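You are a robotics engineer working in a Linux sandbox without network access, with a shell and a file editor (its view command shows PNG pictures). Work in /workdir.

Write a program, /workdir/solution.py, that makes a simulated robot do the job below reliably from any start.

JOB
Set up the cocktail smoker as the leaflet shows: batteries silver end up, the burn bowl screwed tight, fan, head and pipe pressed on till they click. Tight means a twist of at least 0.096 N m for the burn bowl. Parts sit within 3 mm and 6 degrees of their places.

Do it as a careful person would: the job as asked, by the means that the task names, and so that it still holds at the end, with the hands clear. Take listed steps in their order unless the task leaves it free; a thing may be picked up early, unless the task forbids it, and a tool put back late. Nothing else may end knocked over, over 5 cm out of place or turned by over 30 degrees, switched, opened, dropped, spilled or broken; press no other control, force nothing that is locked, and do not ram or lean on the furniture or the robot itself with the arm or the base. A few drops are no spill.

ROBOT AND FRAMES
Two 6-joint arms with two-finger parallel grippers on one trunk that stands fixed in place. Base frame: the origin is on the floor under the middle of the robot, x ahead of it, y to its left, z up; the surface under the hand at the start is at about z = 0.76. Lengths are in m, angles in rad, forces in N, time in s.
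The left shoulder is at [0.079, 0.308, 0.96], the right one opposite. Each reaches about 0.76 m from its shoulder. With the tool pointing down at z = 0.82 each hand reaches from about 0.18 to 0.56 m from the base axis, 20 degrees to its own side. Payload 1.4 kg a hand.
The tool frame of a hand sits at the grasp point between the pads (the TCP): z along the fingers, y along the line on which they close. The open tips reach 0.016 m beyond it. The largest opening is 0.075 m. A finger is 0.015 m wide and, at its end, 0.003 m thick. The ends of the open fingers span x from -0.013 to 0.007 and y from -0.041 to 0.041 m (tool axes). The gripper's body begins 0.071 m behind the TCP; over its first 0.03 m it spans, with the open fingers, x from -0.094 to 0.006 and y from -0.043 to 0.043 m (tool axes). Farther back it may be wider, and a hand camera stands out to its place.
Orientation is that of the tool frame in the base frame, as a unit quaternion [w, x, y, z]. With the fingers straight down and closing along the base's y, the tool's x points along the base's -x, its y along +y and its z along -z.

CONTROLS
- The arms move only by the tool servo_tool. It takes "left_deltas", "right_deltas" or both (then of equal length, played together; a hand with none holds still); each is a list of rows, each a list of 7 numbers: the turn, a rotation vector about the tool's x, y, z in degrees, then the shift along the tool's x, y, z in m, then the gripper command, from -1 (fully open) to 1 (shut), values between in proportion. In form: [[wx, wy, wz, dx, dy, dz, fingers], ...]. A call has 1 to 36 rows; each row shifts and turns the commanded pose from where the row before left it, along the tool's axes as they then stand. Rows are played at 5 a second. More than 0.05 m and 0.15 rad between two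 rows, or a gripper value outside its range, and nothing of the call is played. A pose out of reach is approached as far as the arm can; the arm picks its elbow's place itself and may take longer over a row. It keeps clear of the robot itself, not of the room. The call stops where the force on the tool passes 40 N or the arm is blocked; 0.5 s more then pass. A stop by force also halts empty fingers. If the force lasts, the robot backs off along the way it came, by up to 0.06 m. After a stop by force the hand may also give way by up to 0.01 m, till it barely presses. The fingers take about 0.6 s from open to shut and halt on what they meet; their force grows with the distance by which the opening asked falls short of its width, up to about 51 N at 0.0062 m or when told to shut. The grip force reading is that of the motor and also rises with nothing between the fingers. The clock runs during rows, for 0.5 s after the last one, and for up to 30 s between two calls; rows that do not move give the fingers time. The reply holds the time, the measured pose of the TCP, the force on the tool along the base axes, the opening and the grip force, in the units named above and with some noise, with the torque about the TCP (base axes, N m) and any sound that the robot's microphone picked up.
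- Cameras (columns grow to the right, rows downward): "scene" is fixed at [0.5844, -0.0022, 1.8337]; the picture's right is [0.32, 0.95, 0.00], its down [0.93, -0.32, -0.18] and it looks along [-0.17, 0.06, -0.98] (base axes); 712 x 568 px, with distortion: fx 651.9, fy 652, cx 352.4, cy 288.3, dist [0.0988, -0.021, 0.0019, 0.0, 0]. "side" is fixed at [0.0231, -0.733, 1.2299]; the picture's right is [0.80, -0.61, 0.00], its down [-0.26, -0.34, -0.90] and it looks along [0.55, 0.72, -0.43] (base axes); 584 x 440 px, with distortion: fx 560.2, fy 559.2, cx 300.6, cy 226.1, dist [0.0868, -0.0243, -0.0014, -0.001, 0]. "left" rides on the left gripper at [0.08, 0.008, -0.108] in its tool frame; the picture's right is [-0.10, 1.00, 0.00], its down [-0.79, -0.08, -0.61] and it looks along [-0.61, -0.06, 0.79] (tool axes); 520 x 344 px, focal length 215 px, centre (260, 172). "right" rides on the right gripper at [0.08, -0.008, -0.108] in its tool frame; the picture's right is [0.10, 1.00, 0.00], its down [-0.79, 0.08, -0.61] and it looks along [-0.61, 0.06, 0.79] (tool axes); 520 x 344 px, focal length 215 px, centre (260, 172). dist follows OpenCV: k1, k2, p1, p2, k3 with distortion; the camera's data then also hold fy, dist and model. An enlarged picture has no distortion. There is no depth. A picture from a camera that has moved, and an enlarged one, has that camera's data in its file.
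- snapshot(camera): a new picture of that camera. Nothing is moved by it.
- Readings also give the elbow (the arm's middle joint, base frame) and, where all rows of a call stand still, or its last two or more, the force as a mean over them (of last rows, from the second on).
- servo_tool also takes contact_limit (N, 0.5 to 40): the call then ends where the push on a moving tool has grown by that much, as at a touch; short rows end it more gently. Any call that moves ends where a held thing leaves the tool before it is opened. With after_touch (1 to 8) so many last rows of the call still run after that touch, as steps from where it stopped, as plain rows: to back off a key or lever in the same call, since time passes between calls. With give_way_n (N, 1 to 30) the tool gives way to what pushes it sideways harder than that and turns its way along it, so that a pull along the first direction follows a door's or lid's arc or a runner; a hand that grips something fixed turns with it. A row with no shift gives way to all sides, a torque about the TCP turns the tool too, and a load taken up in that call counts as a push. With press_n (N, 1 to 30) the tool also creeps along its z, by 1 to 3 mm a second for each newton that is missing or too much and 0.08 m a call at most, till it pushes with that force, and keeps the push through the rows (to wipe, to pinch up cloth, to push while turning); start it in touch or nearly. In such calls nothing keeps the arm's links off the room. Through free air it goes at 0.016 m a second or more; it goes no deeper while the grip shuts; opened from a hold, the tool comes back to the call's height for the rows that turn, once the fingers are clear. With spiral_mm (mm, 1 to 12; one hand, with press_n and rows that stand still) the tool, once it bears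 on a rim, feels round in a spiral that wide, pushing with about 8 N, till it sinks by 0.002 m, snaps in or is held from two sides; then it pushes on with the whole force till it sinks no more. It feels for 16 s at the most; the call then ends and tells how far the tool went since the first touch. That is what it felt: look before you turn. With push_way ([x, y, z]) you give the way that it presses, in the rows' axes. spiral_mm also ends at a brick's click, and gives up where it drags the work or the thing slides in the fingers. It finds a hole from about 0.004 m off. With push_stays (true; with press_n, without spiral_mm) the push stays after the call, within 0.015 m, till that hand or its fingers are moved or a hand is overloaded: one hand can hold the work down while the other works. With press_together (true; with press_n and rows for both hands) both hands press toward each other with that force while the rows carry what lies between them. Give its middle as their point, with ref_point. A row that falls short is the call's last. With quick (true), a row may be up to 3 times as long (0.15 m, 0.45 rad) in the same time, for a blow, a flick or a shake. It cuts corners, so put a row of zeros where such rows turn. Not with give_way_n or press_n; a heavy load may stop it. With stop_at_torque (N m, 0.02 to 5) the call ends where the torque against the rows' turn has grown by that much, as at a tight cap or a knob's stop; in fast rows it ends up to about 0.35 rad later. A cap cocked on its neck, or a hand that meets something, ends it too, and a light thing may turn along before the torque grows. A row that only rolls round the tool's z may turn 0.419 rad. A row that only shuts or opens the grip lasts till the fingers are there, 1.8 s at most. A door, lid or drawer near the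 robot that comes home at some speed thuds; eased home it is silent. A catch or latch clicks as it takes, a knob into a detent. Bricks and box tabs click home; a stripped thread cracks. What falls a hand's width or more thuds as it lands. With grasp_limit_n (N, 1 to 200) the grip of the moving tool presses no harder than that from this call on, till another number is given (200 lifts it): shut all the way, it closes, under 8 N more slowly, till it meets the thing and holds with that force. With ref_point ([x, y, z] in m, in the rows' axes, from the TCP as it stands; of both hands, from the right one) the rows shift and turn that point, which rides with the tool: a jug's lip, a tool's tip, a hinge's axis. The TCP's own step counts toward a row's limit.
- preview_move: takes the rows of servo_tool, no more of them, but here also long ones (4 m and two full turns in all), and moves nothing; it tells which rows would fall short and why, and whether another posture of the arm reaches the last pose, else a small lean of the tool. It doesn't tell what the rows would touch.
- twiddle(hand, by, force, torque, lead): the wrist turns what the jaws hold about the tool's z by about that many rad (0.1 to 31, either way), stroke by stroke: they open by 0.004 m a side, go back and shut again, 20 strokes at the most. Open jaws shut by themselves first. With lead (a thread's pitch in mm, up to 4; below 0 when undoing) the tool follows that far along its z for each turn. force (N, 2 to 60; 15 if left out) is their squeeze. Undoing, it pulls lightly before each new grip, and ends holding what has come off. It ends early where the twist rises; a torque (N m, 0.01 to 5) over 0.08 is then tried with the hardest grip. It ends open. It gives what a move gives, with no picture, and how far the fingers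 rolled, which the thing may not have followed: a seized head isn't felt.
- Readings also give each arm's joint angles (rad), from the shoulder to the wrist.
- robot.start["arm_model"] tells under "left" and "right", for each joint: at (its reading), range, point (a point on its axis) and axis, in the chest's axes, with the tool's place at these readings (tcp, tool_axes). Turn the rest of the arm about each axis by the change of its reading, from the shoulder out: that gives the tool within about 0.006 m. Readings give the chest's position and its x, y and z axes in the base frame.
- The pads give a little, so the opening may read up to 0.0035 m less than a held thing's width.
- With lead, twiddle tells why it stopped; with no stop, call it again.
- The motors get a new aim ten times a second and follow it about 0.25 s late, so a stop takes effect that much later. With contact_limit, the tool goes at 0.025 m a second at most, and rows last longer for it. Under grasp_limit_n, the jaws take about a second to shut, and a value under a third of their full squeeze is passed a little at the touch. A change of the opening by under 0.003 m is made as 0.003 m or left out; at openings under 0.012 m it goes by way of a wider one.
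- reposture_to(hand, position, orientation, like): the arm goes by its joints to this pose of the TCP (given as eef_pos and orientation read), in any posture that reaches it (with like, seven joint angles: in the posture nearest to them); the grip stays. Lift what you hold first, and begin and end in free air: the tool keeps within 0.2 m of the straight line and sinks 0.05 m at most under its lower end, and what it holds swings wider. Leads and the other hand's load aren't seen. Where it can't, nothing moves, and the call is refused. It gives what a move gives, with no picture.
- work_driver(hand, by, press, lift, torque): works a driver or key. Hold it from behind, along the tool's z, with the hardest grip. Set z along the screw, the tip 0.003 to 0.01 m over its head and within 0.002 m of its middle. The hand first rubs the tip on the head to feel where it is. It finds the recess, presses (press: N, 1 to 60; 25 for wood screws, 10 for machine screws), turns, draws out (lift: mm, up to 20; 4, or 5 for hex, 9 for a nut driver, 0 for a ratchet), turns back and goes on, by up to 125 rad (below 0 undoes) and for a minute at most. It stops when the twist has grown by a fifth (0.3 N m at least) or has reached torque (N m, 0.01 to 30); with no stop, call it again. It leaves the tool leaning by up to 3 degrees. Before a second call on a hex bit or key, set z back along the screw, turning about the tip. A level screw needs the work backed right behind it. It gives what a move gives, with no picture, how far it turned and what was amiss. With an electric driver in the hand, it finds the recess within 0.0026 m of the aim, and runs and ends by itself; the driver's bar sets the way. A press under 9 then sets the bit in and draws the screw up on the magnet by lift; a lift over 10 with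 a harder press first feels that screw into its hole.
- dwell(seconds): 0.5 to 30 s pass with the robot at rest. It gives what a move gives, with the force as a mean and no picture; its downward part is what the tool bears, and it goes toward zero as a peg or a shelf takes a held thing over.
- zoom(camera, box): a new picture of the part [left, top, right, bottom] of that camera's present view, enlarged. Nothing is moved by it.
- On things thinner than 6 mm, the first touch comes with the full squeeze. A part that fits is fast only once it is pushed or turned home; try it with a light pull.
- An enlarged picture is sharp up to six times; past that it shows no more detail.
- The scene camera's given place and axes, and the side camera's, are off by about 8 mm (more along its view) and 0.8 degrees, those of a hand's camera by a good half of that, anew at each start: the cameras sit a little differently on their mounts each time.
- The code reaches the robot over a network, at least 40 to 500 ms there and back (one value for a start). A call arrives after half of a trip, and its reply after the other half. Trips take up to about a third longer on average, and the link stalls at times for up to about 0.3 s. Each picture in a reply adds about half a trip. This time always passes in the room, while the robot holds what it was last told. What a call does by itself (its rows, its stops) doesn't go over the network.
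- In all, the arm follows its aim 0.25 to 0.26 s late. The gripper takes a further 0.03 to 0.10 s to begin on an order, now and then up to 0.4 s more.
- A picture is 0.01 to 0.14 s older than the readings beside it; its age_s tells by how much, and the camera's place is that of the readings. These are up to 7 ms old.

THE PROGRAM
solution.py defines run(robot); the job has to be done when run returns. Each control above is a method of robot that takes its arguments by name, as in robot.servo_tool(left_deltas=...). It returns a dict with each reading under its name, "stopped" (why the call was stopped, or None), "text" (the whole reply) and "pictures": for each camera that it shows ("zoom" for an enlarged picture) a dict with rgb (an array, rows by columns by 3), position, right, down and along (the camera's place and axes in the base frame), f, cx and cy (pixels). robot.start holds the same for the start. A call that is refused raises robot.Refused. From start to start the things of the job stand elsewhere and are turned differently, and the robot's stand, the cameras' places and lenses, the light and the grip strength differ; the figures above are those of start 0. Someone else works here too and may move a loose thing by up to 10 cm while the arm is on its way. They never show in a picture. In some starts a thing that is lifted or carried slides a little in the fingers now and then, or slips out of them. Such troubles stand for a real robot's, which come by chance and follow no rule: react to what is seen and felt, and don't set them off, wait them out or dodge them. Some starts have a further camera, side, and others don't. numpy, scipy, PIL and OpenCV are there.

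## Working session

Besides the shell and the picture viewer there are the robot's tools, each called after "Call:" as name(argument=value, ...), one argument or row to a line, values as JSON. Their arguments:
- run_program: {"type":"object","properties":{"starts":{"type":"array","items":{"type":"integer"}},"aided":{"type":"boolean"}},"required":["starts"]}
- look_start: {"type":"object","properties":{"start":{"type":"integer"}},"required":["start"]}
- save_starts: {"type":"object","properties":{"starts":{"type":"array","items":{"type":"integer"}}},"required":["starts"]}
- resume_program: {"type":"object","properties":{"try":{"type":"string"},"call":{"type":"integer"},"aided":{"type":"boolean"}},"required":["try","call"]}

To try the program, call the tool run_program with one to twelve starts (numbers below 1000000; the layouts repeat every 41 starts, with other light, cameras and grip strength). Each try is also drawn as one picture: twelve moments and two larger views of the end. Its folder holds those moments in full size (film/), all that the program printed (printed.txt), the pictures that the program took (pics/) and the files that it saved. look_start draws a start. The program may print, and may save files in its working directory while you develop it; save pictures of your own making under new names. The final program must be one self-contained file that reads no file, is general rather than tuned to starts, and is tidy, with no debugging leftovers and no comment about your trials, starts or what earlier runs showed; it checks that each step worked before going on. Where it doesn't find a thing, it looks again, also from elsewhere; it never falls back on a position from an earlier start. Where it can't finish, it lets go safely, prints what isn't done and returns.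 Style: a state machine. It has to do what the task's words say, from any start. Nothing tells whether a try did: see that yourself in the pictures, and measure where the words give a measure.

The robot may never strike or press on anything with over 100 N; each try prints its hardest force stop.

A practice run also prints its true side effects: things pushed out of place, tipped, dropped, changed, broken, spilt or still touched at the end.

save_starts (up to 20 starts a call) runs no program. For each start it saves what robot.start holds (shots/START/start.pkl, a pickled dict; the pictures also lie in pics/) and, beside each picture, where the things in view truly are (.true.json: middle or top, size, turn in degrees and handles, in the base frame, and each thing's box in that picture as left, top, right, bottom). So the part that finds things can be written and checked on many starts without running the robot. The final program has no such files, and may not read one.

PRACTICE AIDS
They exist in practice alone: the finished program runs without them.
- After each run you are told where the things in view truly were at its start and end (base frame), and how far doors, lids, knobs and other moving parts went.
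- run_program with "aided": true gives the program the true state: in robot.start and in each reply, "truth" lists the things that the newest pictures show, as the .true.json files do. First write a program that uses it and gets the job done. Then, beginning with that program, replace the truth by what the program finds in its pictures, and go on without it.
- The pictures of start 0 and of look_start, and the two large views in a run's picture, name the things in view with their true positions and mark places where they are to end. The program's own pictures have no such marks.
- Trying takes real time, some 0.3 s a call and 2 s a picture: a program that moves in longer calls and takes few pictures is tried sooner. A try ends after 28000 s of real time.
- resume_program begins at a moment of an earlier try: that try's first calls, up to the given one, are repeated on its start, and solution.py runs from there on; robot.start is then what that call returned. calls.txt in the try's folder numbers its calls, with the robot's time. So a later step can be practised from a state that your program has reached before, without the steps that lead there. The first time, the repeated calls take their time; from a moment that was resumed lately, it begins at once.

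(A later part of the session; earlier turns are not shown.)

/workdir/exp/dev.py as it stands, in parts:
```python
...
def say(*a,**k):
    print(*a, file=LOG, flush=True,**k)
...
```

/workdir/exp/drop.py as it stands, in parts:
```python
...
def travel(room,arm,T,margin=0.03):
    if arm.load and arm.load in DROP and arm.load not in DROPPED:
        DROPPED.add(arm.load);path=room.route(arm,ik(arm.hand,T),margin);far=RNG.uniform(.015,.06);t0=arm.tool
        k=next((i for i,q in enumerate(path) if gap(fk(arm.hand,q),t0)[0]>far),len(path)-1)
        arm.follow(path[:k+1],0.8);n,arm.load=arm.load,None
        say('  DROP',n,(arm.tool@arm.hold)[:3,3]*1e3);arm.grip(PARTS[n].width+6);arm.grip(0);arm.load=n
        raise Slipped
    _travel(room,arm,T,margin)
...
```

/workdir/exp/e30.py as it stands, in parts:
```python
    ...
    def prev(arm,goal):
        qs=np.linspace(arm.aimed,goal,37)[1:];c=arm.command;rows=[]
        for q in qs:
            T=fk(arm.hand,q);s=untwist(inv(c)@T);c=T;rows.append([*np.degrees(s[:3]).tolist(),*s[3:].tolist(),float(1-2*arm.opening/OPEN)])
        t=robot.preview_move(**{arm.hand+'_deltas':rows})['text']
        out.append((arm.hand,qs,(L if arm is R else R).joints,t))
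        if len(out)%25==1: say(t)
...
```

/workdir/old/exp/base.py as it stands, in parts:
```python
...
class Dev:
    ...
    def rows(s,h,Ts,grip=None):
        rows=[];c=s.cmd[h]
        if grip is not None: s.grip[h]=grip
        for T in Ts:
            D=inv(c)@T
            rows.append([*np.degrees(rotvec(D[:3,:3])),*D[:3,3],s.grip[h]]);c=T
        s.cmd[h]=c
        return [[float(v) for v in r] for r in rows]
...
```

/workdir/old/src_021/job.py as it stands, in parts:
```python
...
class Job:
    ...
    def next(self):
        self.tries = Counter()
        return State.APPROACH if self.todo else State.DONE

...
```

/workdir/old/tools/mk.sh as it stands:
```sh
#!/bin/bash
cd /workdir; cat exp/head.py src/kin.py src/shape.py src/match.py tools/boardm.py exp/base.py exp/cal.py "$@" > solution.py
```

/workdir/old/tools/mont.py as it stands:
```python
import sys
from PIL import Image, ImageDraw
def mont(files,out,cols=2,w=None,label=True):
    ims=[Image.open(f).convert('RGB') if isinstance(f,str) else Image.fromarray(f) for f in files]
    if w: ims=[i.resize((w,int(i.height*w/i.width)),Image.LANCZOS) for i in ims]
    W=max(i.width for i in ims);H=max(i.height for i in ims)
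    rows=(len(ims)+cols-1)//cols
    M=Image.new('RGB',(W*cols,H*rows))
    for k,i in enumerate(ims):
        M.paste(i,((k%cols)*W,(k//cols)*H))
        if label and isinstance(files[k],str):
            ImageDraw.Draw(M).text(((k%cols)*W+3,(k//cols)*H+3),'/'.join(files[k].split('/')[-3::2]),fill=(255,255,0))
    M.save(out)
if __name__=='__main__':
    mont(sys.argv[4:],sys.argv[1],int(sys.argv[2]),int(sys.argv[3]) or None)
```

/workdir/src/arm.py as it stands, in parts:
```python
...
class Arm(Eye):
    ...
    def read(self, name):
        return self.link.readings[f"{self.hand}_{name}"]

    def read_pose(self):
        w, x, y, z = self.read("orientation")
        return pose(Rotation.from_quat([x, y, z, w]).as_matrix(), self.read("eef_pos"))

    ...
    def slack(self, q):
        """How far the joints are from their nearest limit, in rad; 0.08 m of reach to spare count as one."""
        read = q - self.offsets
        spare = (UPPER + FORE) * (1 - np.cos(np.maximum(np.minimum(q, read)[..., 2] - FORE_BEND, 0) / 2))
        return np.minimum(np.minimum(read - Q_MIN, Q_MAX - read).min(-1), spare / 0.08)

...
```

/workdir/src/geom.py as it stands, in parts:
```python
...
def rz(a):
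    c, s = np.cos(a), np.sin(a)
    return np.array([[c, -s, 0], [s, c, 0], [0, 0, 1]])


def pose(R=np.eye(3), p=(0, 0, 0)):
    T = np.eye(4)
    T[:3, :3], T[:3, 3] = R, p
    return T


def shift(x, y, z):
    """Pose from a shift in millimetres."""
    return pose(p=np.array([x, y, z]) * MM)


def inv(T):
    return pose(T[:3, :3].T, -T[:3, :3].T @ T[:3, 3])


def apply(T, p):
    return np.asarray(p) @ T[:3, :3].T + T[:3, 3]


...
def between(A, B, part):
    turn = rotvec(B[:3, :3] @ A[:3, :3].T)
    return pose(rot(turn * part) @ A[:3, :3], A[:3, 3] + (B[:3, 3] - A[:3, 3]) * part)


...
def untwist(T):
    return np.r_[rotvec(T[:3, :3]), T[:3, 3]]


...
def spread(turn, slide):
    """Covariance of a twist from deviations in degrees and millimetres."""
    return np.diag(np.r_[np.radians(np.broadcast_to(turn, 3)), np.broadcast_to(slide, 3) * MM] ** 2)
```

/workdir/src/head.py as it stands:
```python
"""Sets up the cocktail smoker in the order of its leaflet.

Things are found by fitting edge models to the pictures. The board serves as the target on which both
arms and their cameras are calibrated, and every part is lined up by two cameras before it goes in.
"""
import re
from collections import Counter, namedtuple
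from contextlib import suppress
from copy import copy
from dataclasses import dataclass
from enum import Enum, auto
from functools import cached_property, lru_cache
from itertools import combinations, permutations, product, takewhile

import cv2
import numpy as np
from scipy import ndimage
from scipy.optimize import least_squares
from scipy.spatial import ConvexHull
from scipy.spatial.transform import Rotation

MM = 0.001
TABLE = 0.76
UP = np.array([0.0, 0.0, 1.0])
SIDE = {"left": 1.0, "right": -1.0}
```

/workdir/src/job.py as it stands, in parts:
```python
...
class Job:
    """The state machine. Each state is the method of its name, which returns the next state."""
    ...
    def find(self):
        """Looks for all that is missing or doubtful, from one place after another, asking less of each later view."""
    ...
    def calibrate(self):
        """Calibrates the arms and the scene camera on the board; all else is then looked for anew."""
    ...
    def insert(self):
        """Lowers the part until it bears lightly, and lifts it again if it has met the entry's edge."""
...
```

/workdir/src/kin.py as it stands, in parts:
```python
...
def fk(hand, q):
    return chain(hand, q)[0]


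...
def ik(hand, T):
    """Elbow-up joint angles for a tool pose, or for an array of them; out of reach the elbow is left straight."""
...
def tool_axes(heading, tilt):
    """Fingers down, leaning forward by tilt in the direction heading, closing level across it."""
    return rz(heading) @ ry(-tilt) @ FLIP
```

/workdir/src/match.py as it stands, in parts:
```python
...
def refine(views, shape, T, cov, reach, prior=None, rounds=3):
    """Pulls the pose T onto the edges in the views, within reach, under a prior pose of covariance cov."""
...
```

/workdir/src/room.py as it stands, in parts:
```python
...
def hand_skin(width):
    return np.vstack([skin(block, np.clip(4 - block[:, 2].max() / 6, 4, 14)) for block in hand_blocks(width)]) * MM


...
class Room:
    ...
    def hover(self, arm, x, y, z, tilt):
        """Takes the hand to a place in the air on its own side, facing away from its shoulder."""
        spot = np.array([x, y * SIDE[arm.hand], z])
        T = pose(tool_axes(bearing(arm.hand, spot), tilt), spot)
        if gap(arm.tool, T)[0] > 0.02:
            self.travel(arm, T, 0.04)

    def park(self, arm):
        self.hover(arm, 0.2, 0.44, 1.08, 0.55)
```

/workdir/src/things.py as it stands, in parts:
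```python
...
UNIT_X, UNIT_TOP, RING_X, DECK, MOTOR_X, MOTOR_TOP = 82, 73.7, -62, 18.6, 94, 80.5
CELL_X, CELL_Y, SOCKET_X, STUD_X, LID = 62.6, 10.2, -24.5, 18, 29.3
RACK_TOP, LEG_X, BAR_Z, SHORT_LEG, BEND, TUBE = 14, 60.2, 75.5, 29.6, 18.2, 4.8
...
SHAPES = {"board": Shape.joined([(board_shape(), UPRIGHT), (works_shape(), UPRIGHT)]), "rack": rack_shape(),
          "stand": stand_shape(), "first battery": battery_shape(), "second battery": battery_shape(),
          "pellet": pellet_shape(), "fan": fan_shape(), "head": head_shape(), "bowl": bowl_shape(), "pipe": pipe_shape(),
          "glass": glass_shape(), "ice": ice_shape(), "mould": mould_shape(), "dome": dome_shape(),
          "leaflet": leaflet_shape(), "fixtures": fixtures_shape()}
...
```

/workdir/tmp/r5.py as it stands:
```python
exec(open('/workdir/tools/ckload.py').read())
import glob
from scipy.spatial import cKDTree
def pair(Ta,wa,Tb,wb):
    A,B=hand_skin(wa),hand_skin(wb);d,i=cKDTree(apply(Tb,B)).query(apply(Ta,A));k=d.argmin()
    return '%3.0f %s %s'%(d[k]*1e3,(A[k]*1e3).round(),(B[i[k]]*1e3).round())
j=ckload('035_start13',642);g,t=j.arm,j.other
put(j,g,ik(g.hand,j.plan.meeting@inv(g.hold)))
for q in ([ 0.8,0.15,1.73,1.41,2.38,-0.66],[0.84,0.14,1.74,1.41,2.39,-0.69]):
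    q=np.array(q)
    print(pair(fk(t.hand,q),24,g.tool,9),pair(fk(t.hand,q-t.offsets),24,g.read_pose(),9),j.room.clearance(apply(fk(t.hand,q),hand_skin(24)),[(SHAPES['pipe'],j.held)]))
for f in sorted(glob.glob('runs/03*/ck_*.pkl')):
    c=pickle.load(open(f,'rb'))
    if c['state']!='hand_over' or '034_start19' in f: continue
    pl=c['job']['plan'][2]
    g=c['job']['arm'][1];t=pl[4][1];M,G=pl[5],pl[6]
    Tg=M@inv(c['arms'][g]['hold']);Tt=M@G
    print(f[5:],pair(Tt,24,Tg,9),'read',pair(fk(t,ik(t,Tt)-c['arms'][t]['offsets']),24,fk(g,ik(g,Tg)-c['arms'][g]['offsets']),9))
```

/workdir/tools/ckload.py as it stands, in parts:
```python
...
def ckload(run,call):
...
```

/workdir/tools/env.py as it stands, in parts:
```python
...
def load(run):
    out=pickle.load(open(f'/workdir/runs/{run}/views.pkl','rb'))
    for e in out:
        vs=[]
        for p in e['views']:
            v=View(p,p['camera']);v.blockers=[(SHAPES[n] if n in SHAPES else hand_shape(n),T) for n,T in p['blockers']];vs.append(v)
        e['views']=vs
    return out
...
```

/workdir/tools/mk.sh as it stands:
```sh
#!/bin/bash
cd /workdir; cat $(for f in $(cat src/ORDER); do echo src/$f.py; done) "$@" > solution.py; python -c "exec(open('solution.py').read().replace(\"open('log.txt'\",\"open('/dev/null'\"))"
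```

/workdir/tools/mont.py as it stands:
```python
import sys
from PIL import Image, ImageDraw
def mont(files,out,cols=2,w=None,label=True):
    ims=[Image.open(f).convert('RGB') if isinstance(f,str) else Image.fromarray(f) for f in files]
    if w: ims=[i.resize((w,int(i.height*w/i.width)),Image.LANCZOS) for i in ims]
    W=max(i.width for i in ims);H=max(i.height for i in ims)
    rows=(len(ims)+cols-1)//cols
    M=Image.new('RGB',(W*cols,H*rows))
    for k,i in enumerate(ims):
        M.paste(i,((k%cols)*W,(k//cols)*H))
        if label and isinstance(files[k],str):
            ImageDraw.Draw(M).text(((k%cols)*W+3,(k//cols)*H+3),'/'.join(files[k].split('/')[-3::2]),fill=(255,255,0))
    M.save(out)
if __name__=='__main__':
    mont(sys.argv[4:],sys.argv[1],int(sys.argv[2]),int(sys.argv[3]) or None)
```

```bash
cd /workdir && cat > tmp/r7.py <<'E'
exec(open('/workdir/tools/env.py').read())
def fmt(x): return '[%.1f %.1f %.1f | %.1f %.1f %.1f]'%(*np.degrees(x[:3]),*(x[3:]*1e3))
for e in load('_pipe'):
    bl={next((n for n,x in SHAPES.items() if x is q),None):T for q,T in e['views'][0].blockers}
    D=bl['board']@shift(RING_X,0,DECK)
    if e['tag']=='dome check':
        P=e['fits'][0][1];print(e['run'],e['tag'],fmt(untwist(inv(D)@P)),'port',(apply(inv(D)@P,.13*UP)-.13*UP)*1e3)
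    else:
        f=refine(e['views'],SHAPES['dome'],D,spread(.3,3),.003,rounds=5);P=f.pose
        g=refine(e['views'],SHAPES['pipe'],e['fits'][0][1]@shift(0,0,2.5),spread(2,4),.003,rounds=5)
        print(e['run'],e['tag'],'%.2f'%f.support,f.count,'port',(apply(inv(D)@P,.13*UP)-.13*UP)*1e3,'pipe %.2f'%g.support,'short leg',(apply(inv(D)@g.pose,np.array([-LEG_X,0,SHORT_LEG])*MM)-.13*UP)*1e3,'long',apply(inv(bl['head']@shift(SOCKET_X,0,LID))@g.pose,[LEG_X*MM,0,0])*1e3)
E
python tmp/r7.py
```

```text
022_start3 pipe align 0.62 156 port [-1.4  -1.76 -0.1 ] pipe 0.68 short leg [-8.56 -2.64  8.02] long [-8.17  0.14 22.13]
022_start3 pipe align 0.70 146 port [-0.75 -1.59  0.19] pipe 0.73 short leg [-1.71 -9.81 17.61] long [-0.28 -6.74 36.04]
022_start3 pipe check 0.78 147 port [-1.22 -1.26 -0.03] pipe 0.71 short leg [ -2.26  -0.71 -18.68] long [-0.6  -1.08  0.62]
022_start3 dome check [-0.4 -0.7 0.4 | -0.4 -1.9 -0.3] port [-1.9  -1.   -0.32]
023_start4 dome check [-0.0 -0.3 0.0 | 0.1 -1.4 -0.4] port [-0.47 -1.37 -0.38]
025_start4 pipe align 0.75 163 port [-1.52 -0.33 -0.41] pipe 0.73 short leg [ 0.85 -0.18  8.13] long [ 1.88 -1.03 24.67]
025_start4 pipe align 0.83 158 port [-1.59 -0.33 -0.47] pipe 0.79 short leg [ 0.24  0.19 10.28] long [ 1.11  0.8  26.15]
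025_start4 pipe check 0.81 159 port [-1.92 -0.14 -0.51] pipe 0.71 short leg [ -2.28   1.08 -20.66] long [-0.54  1.16 -1.02]
025_start4 dome check [0.1 -0.3 0.1 | -0.8 -0.6 -0.4] port [-1.47 -0.76 -0.38]
025_start5 pipe align 0.78 153 port [-0.08 -1.03 -0.4 ] pipe 0.75 short leg [ 0.2  -0.81 10.39] long [ 0.99 -0.43 25.92]
025_start5 pipe align 0.79 157 port [-0.09 -1.07 -0.39] pipe 0.77 short leg [-1.82 -0.48  6.02] long [-0.98 -0.11 21.81]
025_start5 pipe check 0.76 153 port [-1.84 -0.98  0.33] pipe 0.73 short leg [ -2.29  -0.04 -19.02] long [-0.71  1.45 -0.07]
025_start5 dome check [-0.1 -0.3 -0.2 | 0.7 -1.2 -0.3] port [ 0.06 -1.11 -0.28]
026_start6 dome check [-0.2 -0.3 -0.2 | 0.9 -1.1 -0.3] port [ 0.29 -0.61 -0.28]
026_start7 pipe align 0.78 138 port [-0.88 -0.45 -0.14] pipe 0.73 short leg [ 0.57 -1.34  8.39] long [ 0.67 -1.26 21.34]
026_start7 pipe align 0.79 140 port [-0.93 -0.38 -0.1 ] pipe 0.73 short leg [-0.55 -0.11 10.08] long [ 0.01  0.34 24.74]
026_start7 pipe check 0.73 161 port [-1.2  -0.6   0.12] pipe 0.79 short leg [ -2.5    1.58 -18.49] long [-1.13  1.54 -0.53]
026_start7 dome check [-0.0 -0.3 -0.0 | -0.2 -0.6 -0.2] port [-0.84 -0.48 -0.23]
026_start8 pipe align 0.75 161 port [-0.89 -0.96  0.1 ] pipe 0.79 short leg [ 0.51 -1.35 10.16] long [ 0.6  -0.73 23.02]
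026_start8 pipe align 0.75 163 port [-0.88 -0.97  0.11] pipe 0.77 short leg [ 0.31 -2.32 10.16] long [ 0.46 -1.5  23.26]
026_start8 pipe check 0.67 165 port [-0.48 -0.79  0.8 ] pipe 0.76 short leg [ -2.66   0.26 -14.62] long [-1.74  0.64  1.44]
026_start8 dome check [0.0 -0.4 -0.0 | 0.1 -0.7 -0.4] port [-0.77 -0.72 -0.38]
028_start6 pipe align 0.70 138 port [-0.86  0.25 -0.62] pipe 0.61 short leg [-7.17  3.5   8.05] long [-7.04  7.1  21.28]
028_start6 pipe align 0.69 138 port [-0.33 -0.32 -0.38] pipe 0.61 short leg [-5.43  1.44  7.73] long [-4.77  4.46 22.89]
028_start6 pipe check 0.26 185 port [ 2.08 -2.03  1.8 ] pipe 0.29 short leg [-2.61 -1.8  -2.37] long [-2.99 -5.7   9.07]
028_start6 pipe insert 0.28 141 port [-0.23 -1.62  2.84] pipe 0.71 short leg [-1.47 -0.3   3.96] long [-1.24  2.4  17.48]
029_start9 dome check [0.1 -0.3 0.7 | -0.8 -0.0 -0.5] port [-1.42 -0.26 -0.54]
031_start10 pipe align 0.71 148 port [-1.07 -0.61  0.49] pipe 0.84 short leg [ 1.6  23.83 26.55] long [ 4.63 33.91 56.13]
031_start10 dome check [-1.0 -0.6 -0.0 | 0.6 -2.3 1.1] port [-0.66 -0.05  1.02]
031_start11 pipe align 0.76 106 port [-0.36 -1.31  0.26] pipe 0.75 short leg [0.63 0.73 9.26] long [ 1.66 -1.13 25.87]
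031_start11 pipe align 0.74 112 port [-0.69 -1.19  0.2 ] pipe 0.75 short leg [-1.19  0.35  8.24] long [-0.51 -0.16 23.39]
031_start11 pipe check 0.74 102 port [-0.13 -1.69  0.97] pipe 0.77 short leg [ -0.98  -0.52 -15.83] long [0.04 0.49 0.67]
031_start11 dome check [-0.2 -0.3 0.4 | -0.7 -0.9 -0.7] port [-1.46 -0.52 -0.66]
031_start5 pipe align 0.77 145 port [-0.32 -0.25  0.08] pipe 0.75 short leg [1.76 0.77 8.16] long [ 2.64 -0.87 24.12]
031_start5 pipe align 0.75 148 port [-0.26 -0.17  0.07] pipe 0.77 short leg [-0.74  0.4   7.64] long [ 0.18 -0.48 23.75]
031_start5 pipe check 0.78 143 port [-0.32 -1.75  1.09] pipe 0.79 short leg [ -1.11   0.18 -16.82] long [-0.13  1.54 -0.45]
031_start5 dome check [-0.2 -0.3 -0.0 | 0.3 -0.7 -0.2] port [-0.32 -0.19 -0.25]
032_start10 pipe align 0.76 123 port [-0.76 -0.69  0.7 ] pipe 0.75 short leg [2.37 1.76 7.73] long [ 3.16  0.15 23.32]
032_start10 pipe align 0.75 129 port [-0.75 -0.7   0.73] pipe 0.74 short leg [-0.91  0.2   8.46] long [-0.22 -0.48 23.64]
032_start10 pipe check 0.72 154 port [-1.36 -0.29  0.44] pipe 0.82 short leg [ -1.64   1.74 -16.32] long [-0.47  0.86  0.79]
033_start12 pipe align 0.80 169 port [-1.2  -2.19  0.03] pipe 0.78 short leg [ 1.43 -1.68 11.5 ] long [ 1.39 -0.95 23.91]
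033_start12 pipe align 0.79 170 port [-1.3  -2.19 -0.  ] pipe 0.79 short leg [-1.5  -0.87  9.04] long [-0.96 -0.25 23.59]
033_start12 pipe check 0.76 161 port [-1.52 -2.28 -0.05] pipe 0.72 short leg [ -1.12  -1.72 -14.84] long [-0.39  0.88  0.62]
033_start12 pipe insert 0.81 167 port [-1.16 -2.15  0.14] pipe 0.78 short leg [-0.8  -0.07 -2.13] long [ 0.06  0.18 13.71]
033_start12 dome check [0.0 -0.4 0.2 | -0.3 -1.7 -0.1] port [-1.12 -1.77 -0.1 ]
033_start14 pipe align 0.74 171 port [-1.22 -1.51  0.3 ] pipe 0.71 short leg [ 0.92 -1.03 12.03] long [ 1.14 -0.64 25.38]
033_start14 pipe align 0.77 179 port [-1.17 -1.57  0.33] pipe 0.74 short leg [-1.01  0.07 12.32] long [-0.32  1.08 27.47]
033_start14 pipe check 0.76 137 port [-0.37 -0.38  0.76] pipe 0.81 short leg [ -1.51   1.   -15.96] long [-0.48  1.4   0.57]
033_start14 dome check [-0.1 -0.0 0.2 | -0.8 -1.3 0.2] port [-0.88 -1.11  0.19]
033_start15 pipe align 0.70 133 port [-0.49 -1.52  0.24] pipe 0.71 short leg [1.45 2.03 8.69] long [ 2.43 -0.61 25.11]
033_start15 pipe align 0.70 137 port [-0.53 -1.54  0.25] pipe 0.67 short leg [-1.11  2.08  9.34] long [-0.17  0.42 25.54]
033_start15 pipe check 0.74 150 port [-0.68 -1.12  0.21] pipe 0.77 short leg [ -0.84  -1.64 -15.65] long [0.1  1.33 0.67]
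033_start15 pipe insert 0.73 139 port [-0.45 -1.4   0.25] pipe 0.70 short leg [-0.85 -0.49 -1.63] long [-0.1   1.34 13.83]
033_start15 dome check [-0.2 0.2 -0.0 | -0.5 -1.2 -0.1] port [-0.04 -0.8  -0.07]
034_start16 pipe align 0.73 158 port [-2.18 -1.54  0.11] pipe 0.77 short leg [ 1.14 -1.23  9.87] long [ 2.04 -1.67 25.89]
034_start16 pipe align 0.72 162 port [-2.11 -1.64  0.15] pipe 0.76 short leg [-1.54 -0.53  8.69] long [-0.84  0.14 23.9 ]
034_start16 pipe check 0.77 172 port [-1.43 -1.47  0.52] pipe 0.83 short leg [ -2.31  -1.56 -15.15] long [-1.51  0.27  0.53]
034_start16 dome check [-0.3 -0.7 0.0 | -0.0 -1.2 -0.5] port [-1.68 -0.46 -0.55]
034_start19 dome check [0.1 -0.3 0.0 | -0.3 -0.7 -0.6] port [-0.96 -0.91 -0.64]
035_start13 pipe align 0.80 96 port [-1.38 -1.65  0.52] pipe 0.75 short leg [-0.14  3.33 11.41] long [ 0.52  0.78 26.57]
035_start13 pipe align 0.82 87 port [-1.46 -1.65  0.62] pipe 0.74 short leg [-2.76  5.72 12.78] long [-2.47  2.28 26.59]
035_start13 pipe insert 0.82 98 port [-1.23 -1.32  0.5 ] pipe 0.77 short leg [-1.63  5.15  1.16] long [-1.23  2.18 15.33]
035_start13 dome check [-0.0 -0.2 0.4 | -1.3 -0.8 0.0] port [-1.74 -0.68  0.03]
035_start19 pipe align 0.75 162 port [-1.47  0.42  0.29] pipe 0.82 short leg [-0.43 -1.53  9.64] long [-0.24 -0.6  22.9 ]
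035_start19 pipe align 0.76 161 port [-1.39  0.4   0.29] pipe 0.81 short leg [-0.76 -0.18 11.67] long [-0.23  0.65 26.18]
035_start19 pipe check 0.75 160 port [-0.71 -0.98  1.02] pipe 0.79 short leg [ -2.21  -0.83 -15.16] long [-1.37  0.57  0.63]
035_start19 dome check [-0.7 1.0 0.6 | -2.7 0.9 -0.1] port [-0.54  2.44 -0.15]
```

```bash
cd /workdir && cat tmp/r4.py; grep -n "other arm\|itself" runs/0*/log.txt | cut -c1-420 | head; python tmp/r4.py 2>&1 | cut -c1-220 | tail -70
```

```text
exec(open('/workdir/tools/ckload.py').read())
j=ckload('035_start13',642);g,t=j.arm,j.other
print(np.degrees(g.offsets),np.degrees(t.offsets))
put(j,g,ik(g.hand,j.plan.meeting@inv(g.hold)));t.opening=23.9
path=j.room.route(t,ik(t.hand,j.plan.meeting@j.plan.grip@shift(0,0,-60)),.015)
goal=path[-1];print('stop at',goal-np.array([694,624,-409,82,323,-74])*1e-3,goal-np.array([649,629,-420,83,318,-47])*1e-3)
for q in path[::3]:
    T=fk(t.hand,q);Tr=fk(t.hand,q-t.offsets)
    print(q,T[:3,3],'true %.0f read %.0f'%(1e3*j.room.clearance(apply(T,hand_skin(24)),[(hand_shape(9),g.tool)]),1e3*j.room.clearance(apply(Tr,hand_skin(24)),[(hand_shape(9),g.read_pose())])),near(t.hand,q-t.offsets,g.hand,g.joints-g.offsets))
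runs/024_start4/log.txt:6:left hand would fall short: row 34, 35, 36 (row 34: the arm would meet the other arm; short by 0.007 m and 0.017 rad; no clear posture reaches the last pose from here; it does with the tool turned by [-0.454, 0.07, -0.262] rad about the base axes)
runs/034_start17/log.txt:557:   !! left None ['left hand out of reach, approached as far as the arm can: row 12 (row 12: the arm would meet the other arm; short by 0.021 m and 0.052 rad)']
runs/035_start13/log.txt:353:   !! left None ['left hand out of reach, approached as far as the arm can: row 25 (row 25: the arm would meet the other arm; short by 0.011 m and 0.052 rad)']
runs/035_start13/log.txt:357:   !! left None ['left hand out of reach, approached as far as the arm can: row 26 (row 26: the arm would meet the other arm; short by 0.021 m and 0.122 rad)']
[-2.3   0.26 -0.02  1.22  0.22 -0.64] [ 2.58  0.03 -0.58 -4.26  3.16  5.74]
stop at [ 0.8   0.15  1.73  1.41  2.38 -0.66] [ 0.84  0.14  1.74  1.41  2.39 -0.69]
[-0.77 -0.53  1.82  1.28  1.58  0.01] [0.2  0.44 1.09] true 60 read 60 399 upper-fing 434 upper-motor 441 cam-fing
[-0.88 -0.44  1.77  1.25  1.52 -0.08] [0.21 0.47 1.09] true 60 read 60 399 upper-fing 429 upper-motor 434 fore-fing
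[-0.98 -0.35  1.72  1.21  1.46 -0.17] [0.21 0.5  1.09] true 60 read 60 400 upper-fing 428 upper-motor 432 fore-fing
[-1.09 -0.25  1.66  1.18  1.4  -0.26] [0.2  0.54 1.09] true 60 read 60 402 upper-fing 431 upper-motor 436 fore-fing
[-1.01 -0.23  1.67  1.19  1.45 -0.28] [0.21 0.53 1.08] true 60 read 60 403 upper-fing 433 upper-motor 441 fore-fing
[-0.89 -0.21  1.67  1.2   1.51 -0.3 ] [0.23 0.52 1.07] true 60 read 60 403 upper-fing 436 upper-motor 447 fore-fing
[-0.77 -0.18  1.67  1.22  1.57 -0.33] [0.25 0.5  1.06] true 60 read 60 403 upper-fing 438 upper-motor 451 fore-fing
[-0.65 -0.16  1.67  1.23  1.63 -0.35] [0.26 0.49 1.06] true 60 read 60 402 upper-fing 439 upper-motor 455 fore-fing
[-0.53 -0.13  1.68  1.25  1.69 -0.38] [0.28 0.47 1.05] true 60 read 60 400 upper-fing 438 upper-motor 457 fore-fing
[-0.41 -0.11  1.68  1.26  1.75 -0.4 ] [0.29 0.45 1.05] true 60 read 60 398 upper-fing 437 upper-motor 454 fore-fing
[-0.29 -0.08  1.68  1.28  1.81 -0.43] [0.3  0.43 1.04] true 60 read 60 396 upper-fing 435 motor-fing 436 upper-motor
[-0.17 -0.06  1.69  1.29  1.88 -0.45] [0.31 0.41 1.04] true 60 read 60 394 upper-fing 409 motor-fing 414 wrist-fing
[-0.05 -0.03  1.69  1.31  1.94 -0.48] [0.32 0.39 1.04] true 60 read 60 381 motor-fing 383 wrist-fing 386 motor-motor
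[ 0.07 -0.    1.69  1.32  2.   -0.5 ] [0.32 0.37 1.04] true 60 read 60 351 motor-fing 351 wrist-fing 353 motor-motor
[ 0.19  0.02  1.69  1.34  2.06 -0.52] [0.33 0.35 1.03] true 60 read 60 317 motor-fing 317 wrist-fing 319 motor-motor
[ 0.31  0.05  1.7   1.35  2.12 -0.55] [0.34 0.32 1.04] true 60 read 60 283 motor-fing 283 wrist-fing 284 motor-motor
[ 0.43  0.07  1.7   1.37  2.18 -0.57] [0.34 0.3  1.04] true 60 read 60 249 motor-fing 249 wrist-fing 250 motor-motor
[ 0.55  0.1   1.7   1.38  2.24 -0.6 ] [0.34 0.27 1.04] true 60 read 60 216 motor-fing 216 wrist-fing 217 motor-motor
[ 0.67  0.12  1.7   1.4   2.3  -0.62] [0.34 0.25 1.04] true 47 read 52 186 motor-fing 186 wrist-fing 187 motor-motor
[ 0.79  0.15  1.71  1.41  2.37 -0.65] [0.34 0.22 1.04] true 34 read 30 161 motor-fing 161 wrist-fing 163 motor-motor
[ 0.91  0.18  1.71  1.42  2.43 -0.67] [0.33 0.19 1.05] true 24 read 13 145 motor-fing 145 wrist-fing 147 motor-motor
[ 1.03  0.2   1.71  1.44  2.49 -0.7 ] [0.32 0.16 1.05] true 29 read 28 133 motor-fing 141 wrist-fing 142 motor-motor
[ 1.15  0.23  1.72  1.45  2.55 -0.72] [0.31 0.13 1.05] true 33 read 24 122 motor-fing 143 motor-motor 146 fing-motor
[ 1.27  0.25  1.72  1.47  2.61 -0.75] [0.29 0.09 1.06] true 42 read 36 121 motor-fing 145 fing-motor 145 motor-motor
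[ 1.39  0.28  1.72  1.48  2.67 -0.77] [0.27 0.06 1.06] true 51 read 35 132 motor-fing 140 fing-motor 155 motor-motor
[ 1.47  0.29  1.72  1.49  2.71 -0.79] [0.25 0.05 1.07] true 55 read 46 131 fing-motor 145 motor-fing 168 motor-motor
[ 1.47  0.41  1.62  1.49  2.71 -0.77] [0.25 0.02 1.05] true 46 read 29 112 fing-motor 134 motor-fing 158 fing-cam
[ 1.48  0.53  1.52  1.49  2.71 -0.76] [ 0.25 -0.01  1.03] true 40 read 21 103 fing-motor 130 motor-fing 140 fing-cam
[ 1.49  0.65  1.42  1.49  2.71 -0.75] [ 0.25 -0.03  1.01] true 34 read 14 106 fing-motor 131 fing-cam 133 motor-fing
[ 1.49  0.77  1.32  1.49  2.7  -0.73] [ 0.25 -0.05  0.99] true 30 read 21 121 fing-motor 128 fing-cam 140 cam-fing
```

```bash
cd /workdir && cat > exp/prev.py <<'E'

def main(robot):
    j=Job(robot);j.find();j.calibrate()
    L,R=j.arms['left'],j.arms['right'];rng=np.random.default_rng(1);out=[]
    for (h,t,roll),p in (((60,45,0),(.33,-.02,.97)),((20,60,30),(.35,0,.99)),((85,70,-40),(.33,-.02,.98))):
        j.room.park(L)
        T=pose(tool_axes(np.radians(h),np.radians(t))@rz(np.radians(roll)),p)
        say('slack',R.slack(ik('right',T)))
        R.opening=10.;j.room.travel(R,T)
        L.opening=24.;j.room.hover(L,.3,.28,1.03,.7)
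        n=0
        while n<130:
            G=pose(tool_axes(np.radians(rng.uniform(-130,40)),np.radians(rng.uniform(10,90)))@rz(rng.uniform(-1.5,1.5)),np.array(p)+rng.uniform(-.09,.09,3)+[0,-.03,.02])
            path=[between(L.command,G,k/36) for k in range(37)]
            if L.slack(ik('left',np.array(path))+L.offsets).min()<.1: continue
            n+=1;rows=[]
            for a,b in zip(path,path[1:]):
                x=untwist(inv(a)@b);rows.append([*np.degrees(x[:3]).tolist(),*x[3:].tolist(),float(1-2*24/75)])
            r=robot.preview_move(left_deltas=rows)
            out.append(dict(path=path,text=r['text'],right=R.read_pose(),offsets=(L.offsets,R.offsets)))
    pickle.dump(out,open('prev.pkl','wb'))
E
tools/mk.sh exp/dev.py exp/prev.py
```

```text
(no output)
```

Call:
run_program(
  starts=[13],
)

```text
start 13: the program ran to its end; ended at 143 s after 462 calls; force stops 0; side effects: none; picture: runs/036_start13/film.png
truly, at the start (base frame, m): battery middle [0.506, -0.144, 0.799], turned -81.0 degrees; battery middle [0.515, -0.195, 0.799], turned -81.0 degrees; oak pellet middle [0.523, -0.246, 0.789], turned -81.0 degrees; rocks glass middle [0.384, 0.263, 0.792], turned -126.0 degrees; ice ball middle [0.424, 0.427, 0.783], turned -93.0 degrees; smoke dome middle [0.597, 0.393, 0.825], turned -63.0 degrees; fan wheel middle [0.4, -0.117, 0.767], turned -56.0 degrees; smoker head middle [0.428, -0.226, 0.782], turned -97.0 degrees; burn bowl middle [0.412, -0.31, 0.773], turned -98.0 degrees; smoke pipe middle [0.646, -0.247, 0.815], turned 88.0 degrees; parts holder middle [0.515, -0.195, 0.774], turned -81.0 degrees; smoker board middle [0.524, 0.068, 0.806], turned -89.0 degrees; parts holder middle [0.646, -0.247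, 0.791], turned -92.0 degrees; leaflet middle [0.7, 0.069, 0.905], turned -89.0 degrees
truly, at the end (base frame, m): battery middle [0.506, -0.144, 0.799], turned -81.0 degrees; battery middle [0.515, -0.195, 0.799], turned -81.0 degrees; oak pellet middle [0.523, -0.246, 0.789], turned -81.0 degrees; rocks glass middle [0.384, 0.263, 0.792], turned -126.0 degrees; ice ball middle [0.424, 0.427, 0.783], turned -93.0 degrees; smoke dome middle [0.597, 0.393, 0.825], turned -63.0 degrees; fan wheel middle [0.4, -0.117, 0.767], turned -56.0 degrees; smoker head middle [0.428, -0.226, 0.782], turned -97.0 degrees; burn bowl middle [0.412, -0.31, 0.773], turned -98.0 degrees; smoke pipe middle [0.646, -0.247, 0.815], turned 88.0 degrees; smoker board middle [0.524, 0.068, 0.806], turned -89.0 degrees; ice mould middle [0.424, 0.427, 0.765], turned -93.0 degrees; parts holder middle [0.515, -0.195, 0.774], turned -81.0 degrees; leaflet middle [0.7, 0.069, 0.905], turned -89.0 degrees
```

```bash
cd /workdir && cat > tmp/r8.py <<'E'
exec(open('/workdir/tools/ckload.py').read())
from scipy.spatial import cKDTree
out=pickle.load(open('runs/036_start13/prev.pkl','rb'))
print(Counter(re.sub(r'[-\d.]+','#',(re.search(r'\(row \d+: ([^;]*)',o['text']) or [0,o['text'][:80]])[1]) for o in out))
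for o in out[:3]: print(o['text'][:400])
def pair(Ta,wa,Tb,wb):
    A,B=hand_skin(wa),hand_skin(wb);d,i=cKDTree(apply(Tb,B)).query(apply(Ta,A));k=d.argmin()
    return '%3.0f %s %s'%(d[k]*1e3,(A[k]*1e3).round(),(B[i[k]]*1e3).round())
for o in out[::4]:
    m=re.search(r'\(row (\d+): the arm would meet the other arm; short by ([\d.]+) m and ([\d.]+)',o['text'])
    if m:
        T=o['path'][int(m[1])-1];R=o['right']
        Tt,Rt=fk('left',ik('left',T)+o['offsets'][0]),fk('right',ik('right',R)+o['offsets'][1])
        print(m[1],m[2],m[3],'read',pair(T,24,R,10),' true',pair(Tt,24,Rt,10))
E
python tmp/r8.py
```

```text
Counter({'every row is in reach': 207, 'the arm would meet the other arm': 183})
left hand would fall short: row 35, 36 (row 35: the arm would meet the other arm; short by 0.004 m and 0.017 rad; no clear posture reaches the last pose from here; it does with the tool turned by [-0.157, -0.157, -0.122] rad about the base axes)
left hand would fall short: row 33, 34, 35, 36 (row 33: the arm would meet the other arm; short by 0.008 m and 0.0 rad; no clear posture reaches the last pose from here; it does with the tool turned by [-0.192, 0.0, -0.175] rad about the base axes)
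left hand would fall short: row 32, 33, 34, 35, 36 (row 32: the arm would meet the other arm; short by 0.004 m and 0.017 rad; no clear posture reaches the last pose from here; it does with the tool turned by [-0.314, 0.035, -0.419] rad about the base axes)
35 0.004 0.017 read   1 [   3.    0. -112.] [-23.   7.  -4.]  true   1 [  8.  21. -79.] [-13. -11. -13.]
33 0.006 0.035 read   1 [-48.  26. -32.] [ -81.   34. -104.]  true   1 [ -9.  27. -36.] [-81.  48. -79.]
34 0.006 0.035 read   1 [-69. -32. -66.] [-30. -21. -66.]  true   0 [-26. -42. -66.] [-29. -23. -43.]
24 0.006 0.017 read   2 [ -81.  -48. -104.] [-30.  48. -91.]  true   2 [-94. -48. -79.] [ -43.   34. -104.]
30 0.011 0.035 read   0 [-37. -12. -43.] [-16.   9. -13.]  true   1 [-55. -12. -39.] [-40.  16. -24.]
28 0.008 0.052 read   2 [-94.   7. -91.] [-53.   5. -60.]  true   0 [-63.  12. -60.] [-48.   5. -32.]
30 0.008 0.035 read   0 [  0. -14.  16.] [-12.  11. -10.]  true   0 [-17. -12.   5.] [-23.   5. -43.]
24 0.01 0.035 read   0 [-46. -27. -36.] [ -90.   38. -104.]  true   0 [-6. 14. 16.] [-74.  13. -55.]
29 0.005 0.017 read   1 [-82.  12. -60.] [ -56.   21. -104.]  true   0 [-23.  18. -43.] [-43.  48. -66.]
36 0.007 0.035 read   0 [  3. -12.   5.] [  7.   5. -24.]  true   1 [-7. 14.  5.] [ -1. -17. -43.]
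25 0.006 0.017 read   1 [-79. -42. -66.] [-66.  -5. -54.]  true   2 [-66. -36. -54.] [-66.   5. -54.]
22 0.01 0.035 read   1 [-79. -22. -66.] [-59.  23. -43.]  true   2 [-90. -22. -66.] [-68.  21. -66.]
34 0.009 0.035 read   0 [ 7. 16. -1.] [-53. -11. -43.]  true   1 [ 7. 14.  5.] [-53.  -5. -60.]
35 0.01 0.052 read   1 [-26. -32. -66.] [-41. -11. -43.]  true   1 [  7. -26. -49.] [-50. -22. -39.]
30 0.009 0.017 read   1 [ -9. -14.   5.] [  -8.   25. -117.]  true   0 [-4. 12.  5.] [  -8.   38. -117.]
30 0.01 0.017 read   1 [-90. -32. -66.] [-59.  26. -49.]  true   2 [-74. -36. -54.] [-47.  35. -66.]
29 0.007 0.035 read   0 [-59.  12. -49.] [ -81.   21. -104.]  true   1 [ -3.  12. -13.] [-30.  48. -91.]
33 0.005 0.017 read   1 [-68.  -7. -66.] [-15.   5. -24.]  true   1 [-42.  33. -49.] [3. 5. 5.]
28 0.003 0.017 read   1 [-23.  12. -10.] [-68.  48. -66.]  true   2 [-21.  14.  -1.] [-68.  48. -79.]
28 0.004 0.0 read   0 [ -4. -12.  -7.] [ -3.  32. -60.]  true   1 [  2. -14.  16.] [  8.  21. -79.]
26 0.011 0.017 read   1 [-52. -17. -36.] [  7.  23. -43.]  true   1 [-67.  12. -49.] [-30.  48. -66.]
24 0.007 0.017 read   1 [-82. -39. -60.] [ -22.   38. -117.]  true   1 [-32. -23. -24.] [  8.  48. -91.]
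32 0.01 0.017 read   1 [-36. -18. -20.] [  8. -21. -91.]  true   1 [-33. -15. -17.] [   3.  -12. -112.]
31 0.003 0.0 read   1 [ -30.  -48. -104.] [  54.   12. -112.]  true   2 [-30. -48. -79.] [  41.   12. -112.]
23 0.01 0.035 read   1 [-66. -36. -54.] [-44.  13. -28.]  true   1 [ -43.  -34. -104.] [-43.  48. -91.]
35 0.01 0.035 read   1 [  -5.  -48. -104.] [-15. -15. -66.]  true   1 [ -18.  -21. -104.] [ -4.   5. -66.]
26 0.008 0.035 read   2 [-40. -16. -24.] [-30.  48. -79.]  true   1 [-44. -20. -28.] [ -43.   48. -104.]
34 0.009 0.017 read   1 [  8. -21. -79.] [-79.  25. -66.]  true   1 [  41.    0. -132.] [ -63.   38. -142.]
23 0.011 0.035 read   2 [-30. -24. -28.] [  8.  48. -91.]  true   2 [-29. -12. -13.] [ -5.  48. -91.]
22 0.005 0.0 read  16 [ -5. -48. -66.] [  8.  48. -91.]  true  17 [  8. -48. -66.] [   8.   48. -104.]
27 0.007 0.017 read  13 [-33. -20. -17.] [-56.  48. -66.]  true   9 [-17. -16.   5.] [-56.  48. -66.]
24 0.007 0.035 read   0 [-16. -16.   2.] [-16.  22. -39.]  true   1 [ -5. -12. -13.] [-18.  48. -66.]
32 0.009 0.052 read   1 [-29.  12. -17.] [  7. -13. -28.]  true   0 [-69. -12. -66.] [ -22.    0. -104.]
24 0.011 0.035 read   0 [-26. -16. -13.] [-30.  48. -66.]  true   1 [-23. -12.  -4.] [-43.  48. -79.]
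32 0.008 0.035 read   1 [ -56.  -34. -104.] [-82.  14. -60.]  true   0 [-23. -39. -60.] [-55.   5. -39.]
33 0.008 0.017 read   1 [ -9. -12.  13.] [  8.  -7. -66.]  true   1 [  7. -16. -13.] [  29.    0. -112.]
20 0.006 0.0 read   6 [-18. -48. -79.] [ -5.  48. -66.]  true   3 [-12. -36. -54.] [ -5.  48. -66.]
30 0.011 0.035 read   0 [-15.  12. -36.] [-56.  29. -54.]  true   1 [ -9.  18. -13.] [-53.  32. -60.]
26 0.006 0.017 read   1 [-40. -23. -24.] [-13.  10.  -4.]  true   1 [-33. -20. -17.] [-25.  11. -13.]
34 0.01 0.052 read   1 [-23. -12. -13.] [ -81.   21. -104.]  true   1 [ -5. -12. -20.] [ -90.   13. -104.]
28 0.004 0.017 read   1 [ -4. -14.   5.] [  1. -23. -43.]  true   1 [-16. -17.  -4.] [-36. -15. -66.]
33 0.011 0.017 read   4 [  7. -39. -60.] [-56. -48. -91.]  true   3 [  8. -34. -79.] [ -94.  -48. -104.]
35 0.009 0.035 read   1 [-11.  12.   8.] [-36. -35. -66.]  true   1 [-32. -12. -24.] [ -90.  -25. -104.]
34 0.008 0.035 read   1 [ -90.   25. -104.] [-39. -17. -28.]  true   1 [ -30.   -7. -104.] [-6.  5. -1.]
28 0.012 0.017 read   0 [-48. -21. -32.] [  1.  23. -43.]  true   0 [-38. -12. -54.] [-42.  26. -49.]
27 0.004 0.017 read   0 [-21. -18. -13.] [-13.   8.   5.]  true   0 [-47. -18. -43.] [-47.  -5. -43.]
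```

```bash
cd /workdir && sed -i 's/out\[::4\]/out/' tmp/r8.py && python tmp/r8.py | grep read | sort -k5 -n -r | head -12; python tmp/r5.py | head -3; sed -n 345,360p runs/035_start13/log.txt | cut -c1-250; grep -n "^62[5-9]\|^64[2-5]" runs/035_start13/trace.txt | cut -c1-260; sed -n 550,560p runs/034_start17/log.txt | cut -c1-250
```

```text
22 0.007 0.017 read  19 [ -30.  -48. -104.] [  8.  48. -66.]  true  18 [-30. -48. -91.] [  8.  48. -66.]
21 0.004 0.017 read  19 [ -90.  -38. -142.] [-94.  48. -66.]  true  25 [ -68.  -48. -104.] [-94.  48. -66.]
25 0.009 0.035 read  18 [-94. -48. -66.] [ -63.   38. -154.]  true  20 [-94. -48. -66.] [ -76.   38. -167.]
25 0.003 0.017 read  18 [ -30.  -48. -104.] [  8.  48. -66.]  true   4 [  76.  -24. -125.] [ 106.   24. -102.]
22 0.005 0.0 read  16 [ -5. -48. -66.] [  8.  48. -91.]  true  17 [  8. -48. -66.] [   8.   48. -104.]
18 0.009 0.035 read  15 [-94. -48. -66.] [-68.  48. -66.]  true  27 [-94. -48. -66.] [-81.  48. -91.]
27 0.007 0.017 read  13 [-33. -20. -17.] [-56.  48. -66.]  true   9 [-17. -16.   5.] [-56.  48. -66.]
26 0.007 0.017 read  13 [-18. -48. -91.] [  8.  48. -66.]  true  11 [ -5. -48. -79.] [  8.  48. -66.]
25 0.007 0.017 read  12 [  8. -48. -79.] [-18.  48. -66.]  true  13 [  8. -48. -66.] [-30.  48. -79.]
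32 0.004 0.017 read   9 [-30. -48. -66.] [-94. -48. -66.]  true  11 [-10. -33. -49.] [-94. -48. -66.]
23 0.004 0.017 read   8 [-11. -15.   8.] [ -5.  48. -66.]  true  10 [  7. -14.  16.] [ -5.  48. -79.]
25 0.003 0.017 read   7 [ -76.  -38. -154.] [-94. -34. -66.]  true   8 [ -76.  -38. -117.] [-94. -48. -66.]
 43 [ -90.   38. -205.] [-94.  48. -66.]  39 [ -90.   25. -205.] [-94.  48. -66.] 0.05793959810876789
 40 [ -90.   38. -192.] [-94.  48. -66.]  31 [ -90.   38. -205.] [-94.  48. -66.] 0.05488443511080001
031_start10/ck_648.pkl  41 [ 7. 15. 10.] [  7. -10.  -7.] read  38 [  8.  48. -66.] [  8.  48. -66.]
  plan ('right', '13.5', '(24 33)', '(-1 40)') ('relay', array([19.  , -3.21, 81.83]), '(16 67)')
  locate stand 0.83 146 moved [0.4 0.3 -0.3 deg | -4.3 3.8 -5.2 mm] 1
  locate pipe 0.85 104 moved [-0.0 0.2 -0.1 deg | -5.2 4.3 -4.4 mm] 1
  locate pipe 0.84 129 moved [0.1 0.1 0.3 deg | -0.2 -2.2 -3.9 mm] 1
== grasp ['pipe'] t 882.4 real 1871 call 618
  settle True [ 0.77 -0.35  1.19]
  grip (0, 60) 9.0 50.2
== hand_over ['pipe'] t 898.3 real 1892 call 625
   !! left None ['left hand out of reach, approached as far as the arm can: row 25 (row 25: the arm would meet the other arm; short by 0.011 m and 0.052 rad)']
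== back_off ['pipe'] t 921.0 real 1925 call 629
== find ['pipe'] t 925.1 real 1930 call 631
== hand_over ['pipe'] t 938.7 real 1958 call 642
   !! left None ['left hand out of reach, approached as far as the arm can: row 26 (row 26: the arm would meet the other arm; short by 0.021 m and 0.122 rad)']
== back_off ['pipe'] t 955.3 real 1985 call 644
== put_down ['pipe'] t 959.4 real 1994 call 646
  grip (19.9,) 19.9 0.1
281:625 grasp right 8 part [0.4 1.7 177.5 deg | 322.7 110.0 -71.8 mm] lag [  2. -32.  13. -20.  -7.   9.] way [ 1 -1 -1  1 -1  1] sag [ -3.  -7.  10. -10.  -4.   4.] F [-0.5, -0.3, -2.0] M [-0.03, -0.06, 0.02] w 9.0
282:626 hand_over left 20 part  lag [-3. -3. 10.  2. -2. -2.] way [-1 -1  1  1  1  1] sag [ 0. -3. -8.  4. -1. -0.] F [0.3, 0.9, 1.5] M [0.02, 0.02, -0.04] w 75.0
283:628 hand_over right 43 part [15.4 58.3 -26.1 deg | 26.4 -189.8 73.3 mm] lag [  2.  -2.   3. -19.  -5.   8.] way [ 1  1 -1 -1  1  1] sag [ -3. -16.  17. -22.  -2.   4.] F [-1.1, -1.3, -1.7] M [-0.01, 0.0, 0.04] w 9.0
284:629 hand_over left 38 part  lag [ 694.  624. -409.   82.  323.  -74.] way [0 0 0 0 0 0] sag [ 0. -3. -8.  4. -1. -0.] F [-1.3, 0.6, 0.0] M [-0.03, 0.04, -0.01] w 23.8
289:643 hand_over right 34 part [15.5 58.9 -25.5 deg | 25.8 -192.8 77.6 mm] lag [ -1. -14.   9. -19. -13.   3.] way [ 1 -1  1 -1 -1 -1] sag [ -3. -16.  17. -22.  -2.   4.] F [1.8, 0.5, 0.6] M [-0.02, 0.03, 0.02] w 9.0
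290:644 hand_over left 38 part  lag [ 649.  629. -420.   83.  318.  -47.] way [0 0 0 0 0 0] sag [ 0. -3. -8.  4. -1. -0.] F [-0.8, 1.2, -0.1] M [-0.04, -0.01, 0.0] w 23.8
291:645 back_off left 7 part  lag [  2. -20.   1.  32.  -9.  11.] way [ 1 -1  1  1 -1  1] sag [ 0. -3. -8.  4. -1. -0.] F [0.6, 0.3, -0.9] M [0.01, -0.06, 0.01] w 23.8
  spot Search(span=360, step=5, grain=2, least=0.55) 0.45 161 [ 645.73 -329.29  773.19] -89
  spot Search(span=360, step=5, grain=2, least=0.55) 0.41 151 [ 643.7  -313.12  774.92] 91
  spot Search(span=360, step=5, grain=2, least=0.55) 0.79 140 [ 275.69 -284.54  759.2 ] -87
  spot Search(span=360, step=5, grain=2, least=0.55) 0.43 172 [ 381.98 -449.64  759.68] 179
  spot Search(span=360, step=5, grain=2, least=0.55) 0.37 172 [506.61 110.37 778.26] 88
== approach ['pipe'] t 2131.6 real 4909 call 1138
  plan ('left', '7.9', '(-68 48)', '(-73 48)') None
   !! left None ['left hand out of reach, approached as far as the arm can: row 12 (row 12: the arm would meet the other arm; short by 0.021 m and 0.052 rad)']
== back_off ['pipe'] t 2167.9 real 4937 call 1139
== find ['pipe'] t 2172.2 real 4940 call 1141
== approach ['pipe'] t 2181.1 real 4956 call 1152
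```

```bash
cd /workdir && ls runs/036_start13/film runs/035_start13/film; python - <<'E'
import sys;sys.path.insert(0,'tools')
from PIL import Image
import glob
f=sorted(glob.glob('runs/036_start13/film/*'))
print([ (x,Image.open(x).size) for x in f[-3:]])
E
```

```text
runs/035_start13/film:
00_0s.png
01_53s.png
02_92s.png
03_167s.png
04_234s.png
05_326s.png
06_408s.png
07_572s.png
08_792s.png
09_1045s.png
10_1162s.png
11_1350s.png

runs/036_start13/film:
00_0s.png
01_24s.png
02_38s.png
03_49s.png
04_64s.png
05_77s.png
06_82s.png
07_92s.png
08_106s.png
09_117s.png
10_132s.png
11_143s.png
[('runs/036_start13/film/09_117s.png', (640, 400)), ('runs/036_start13/film/10_132s.png', (640, 400)), ('runs/036_start13/film/11_143s.png', (640, 400))]
```

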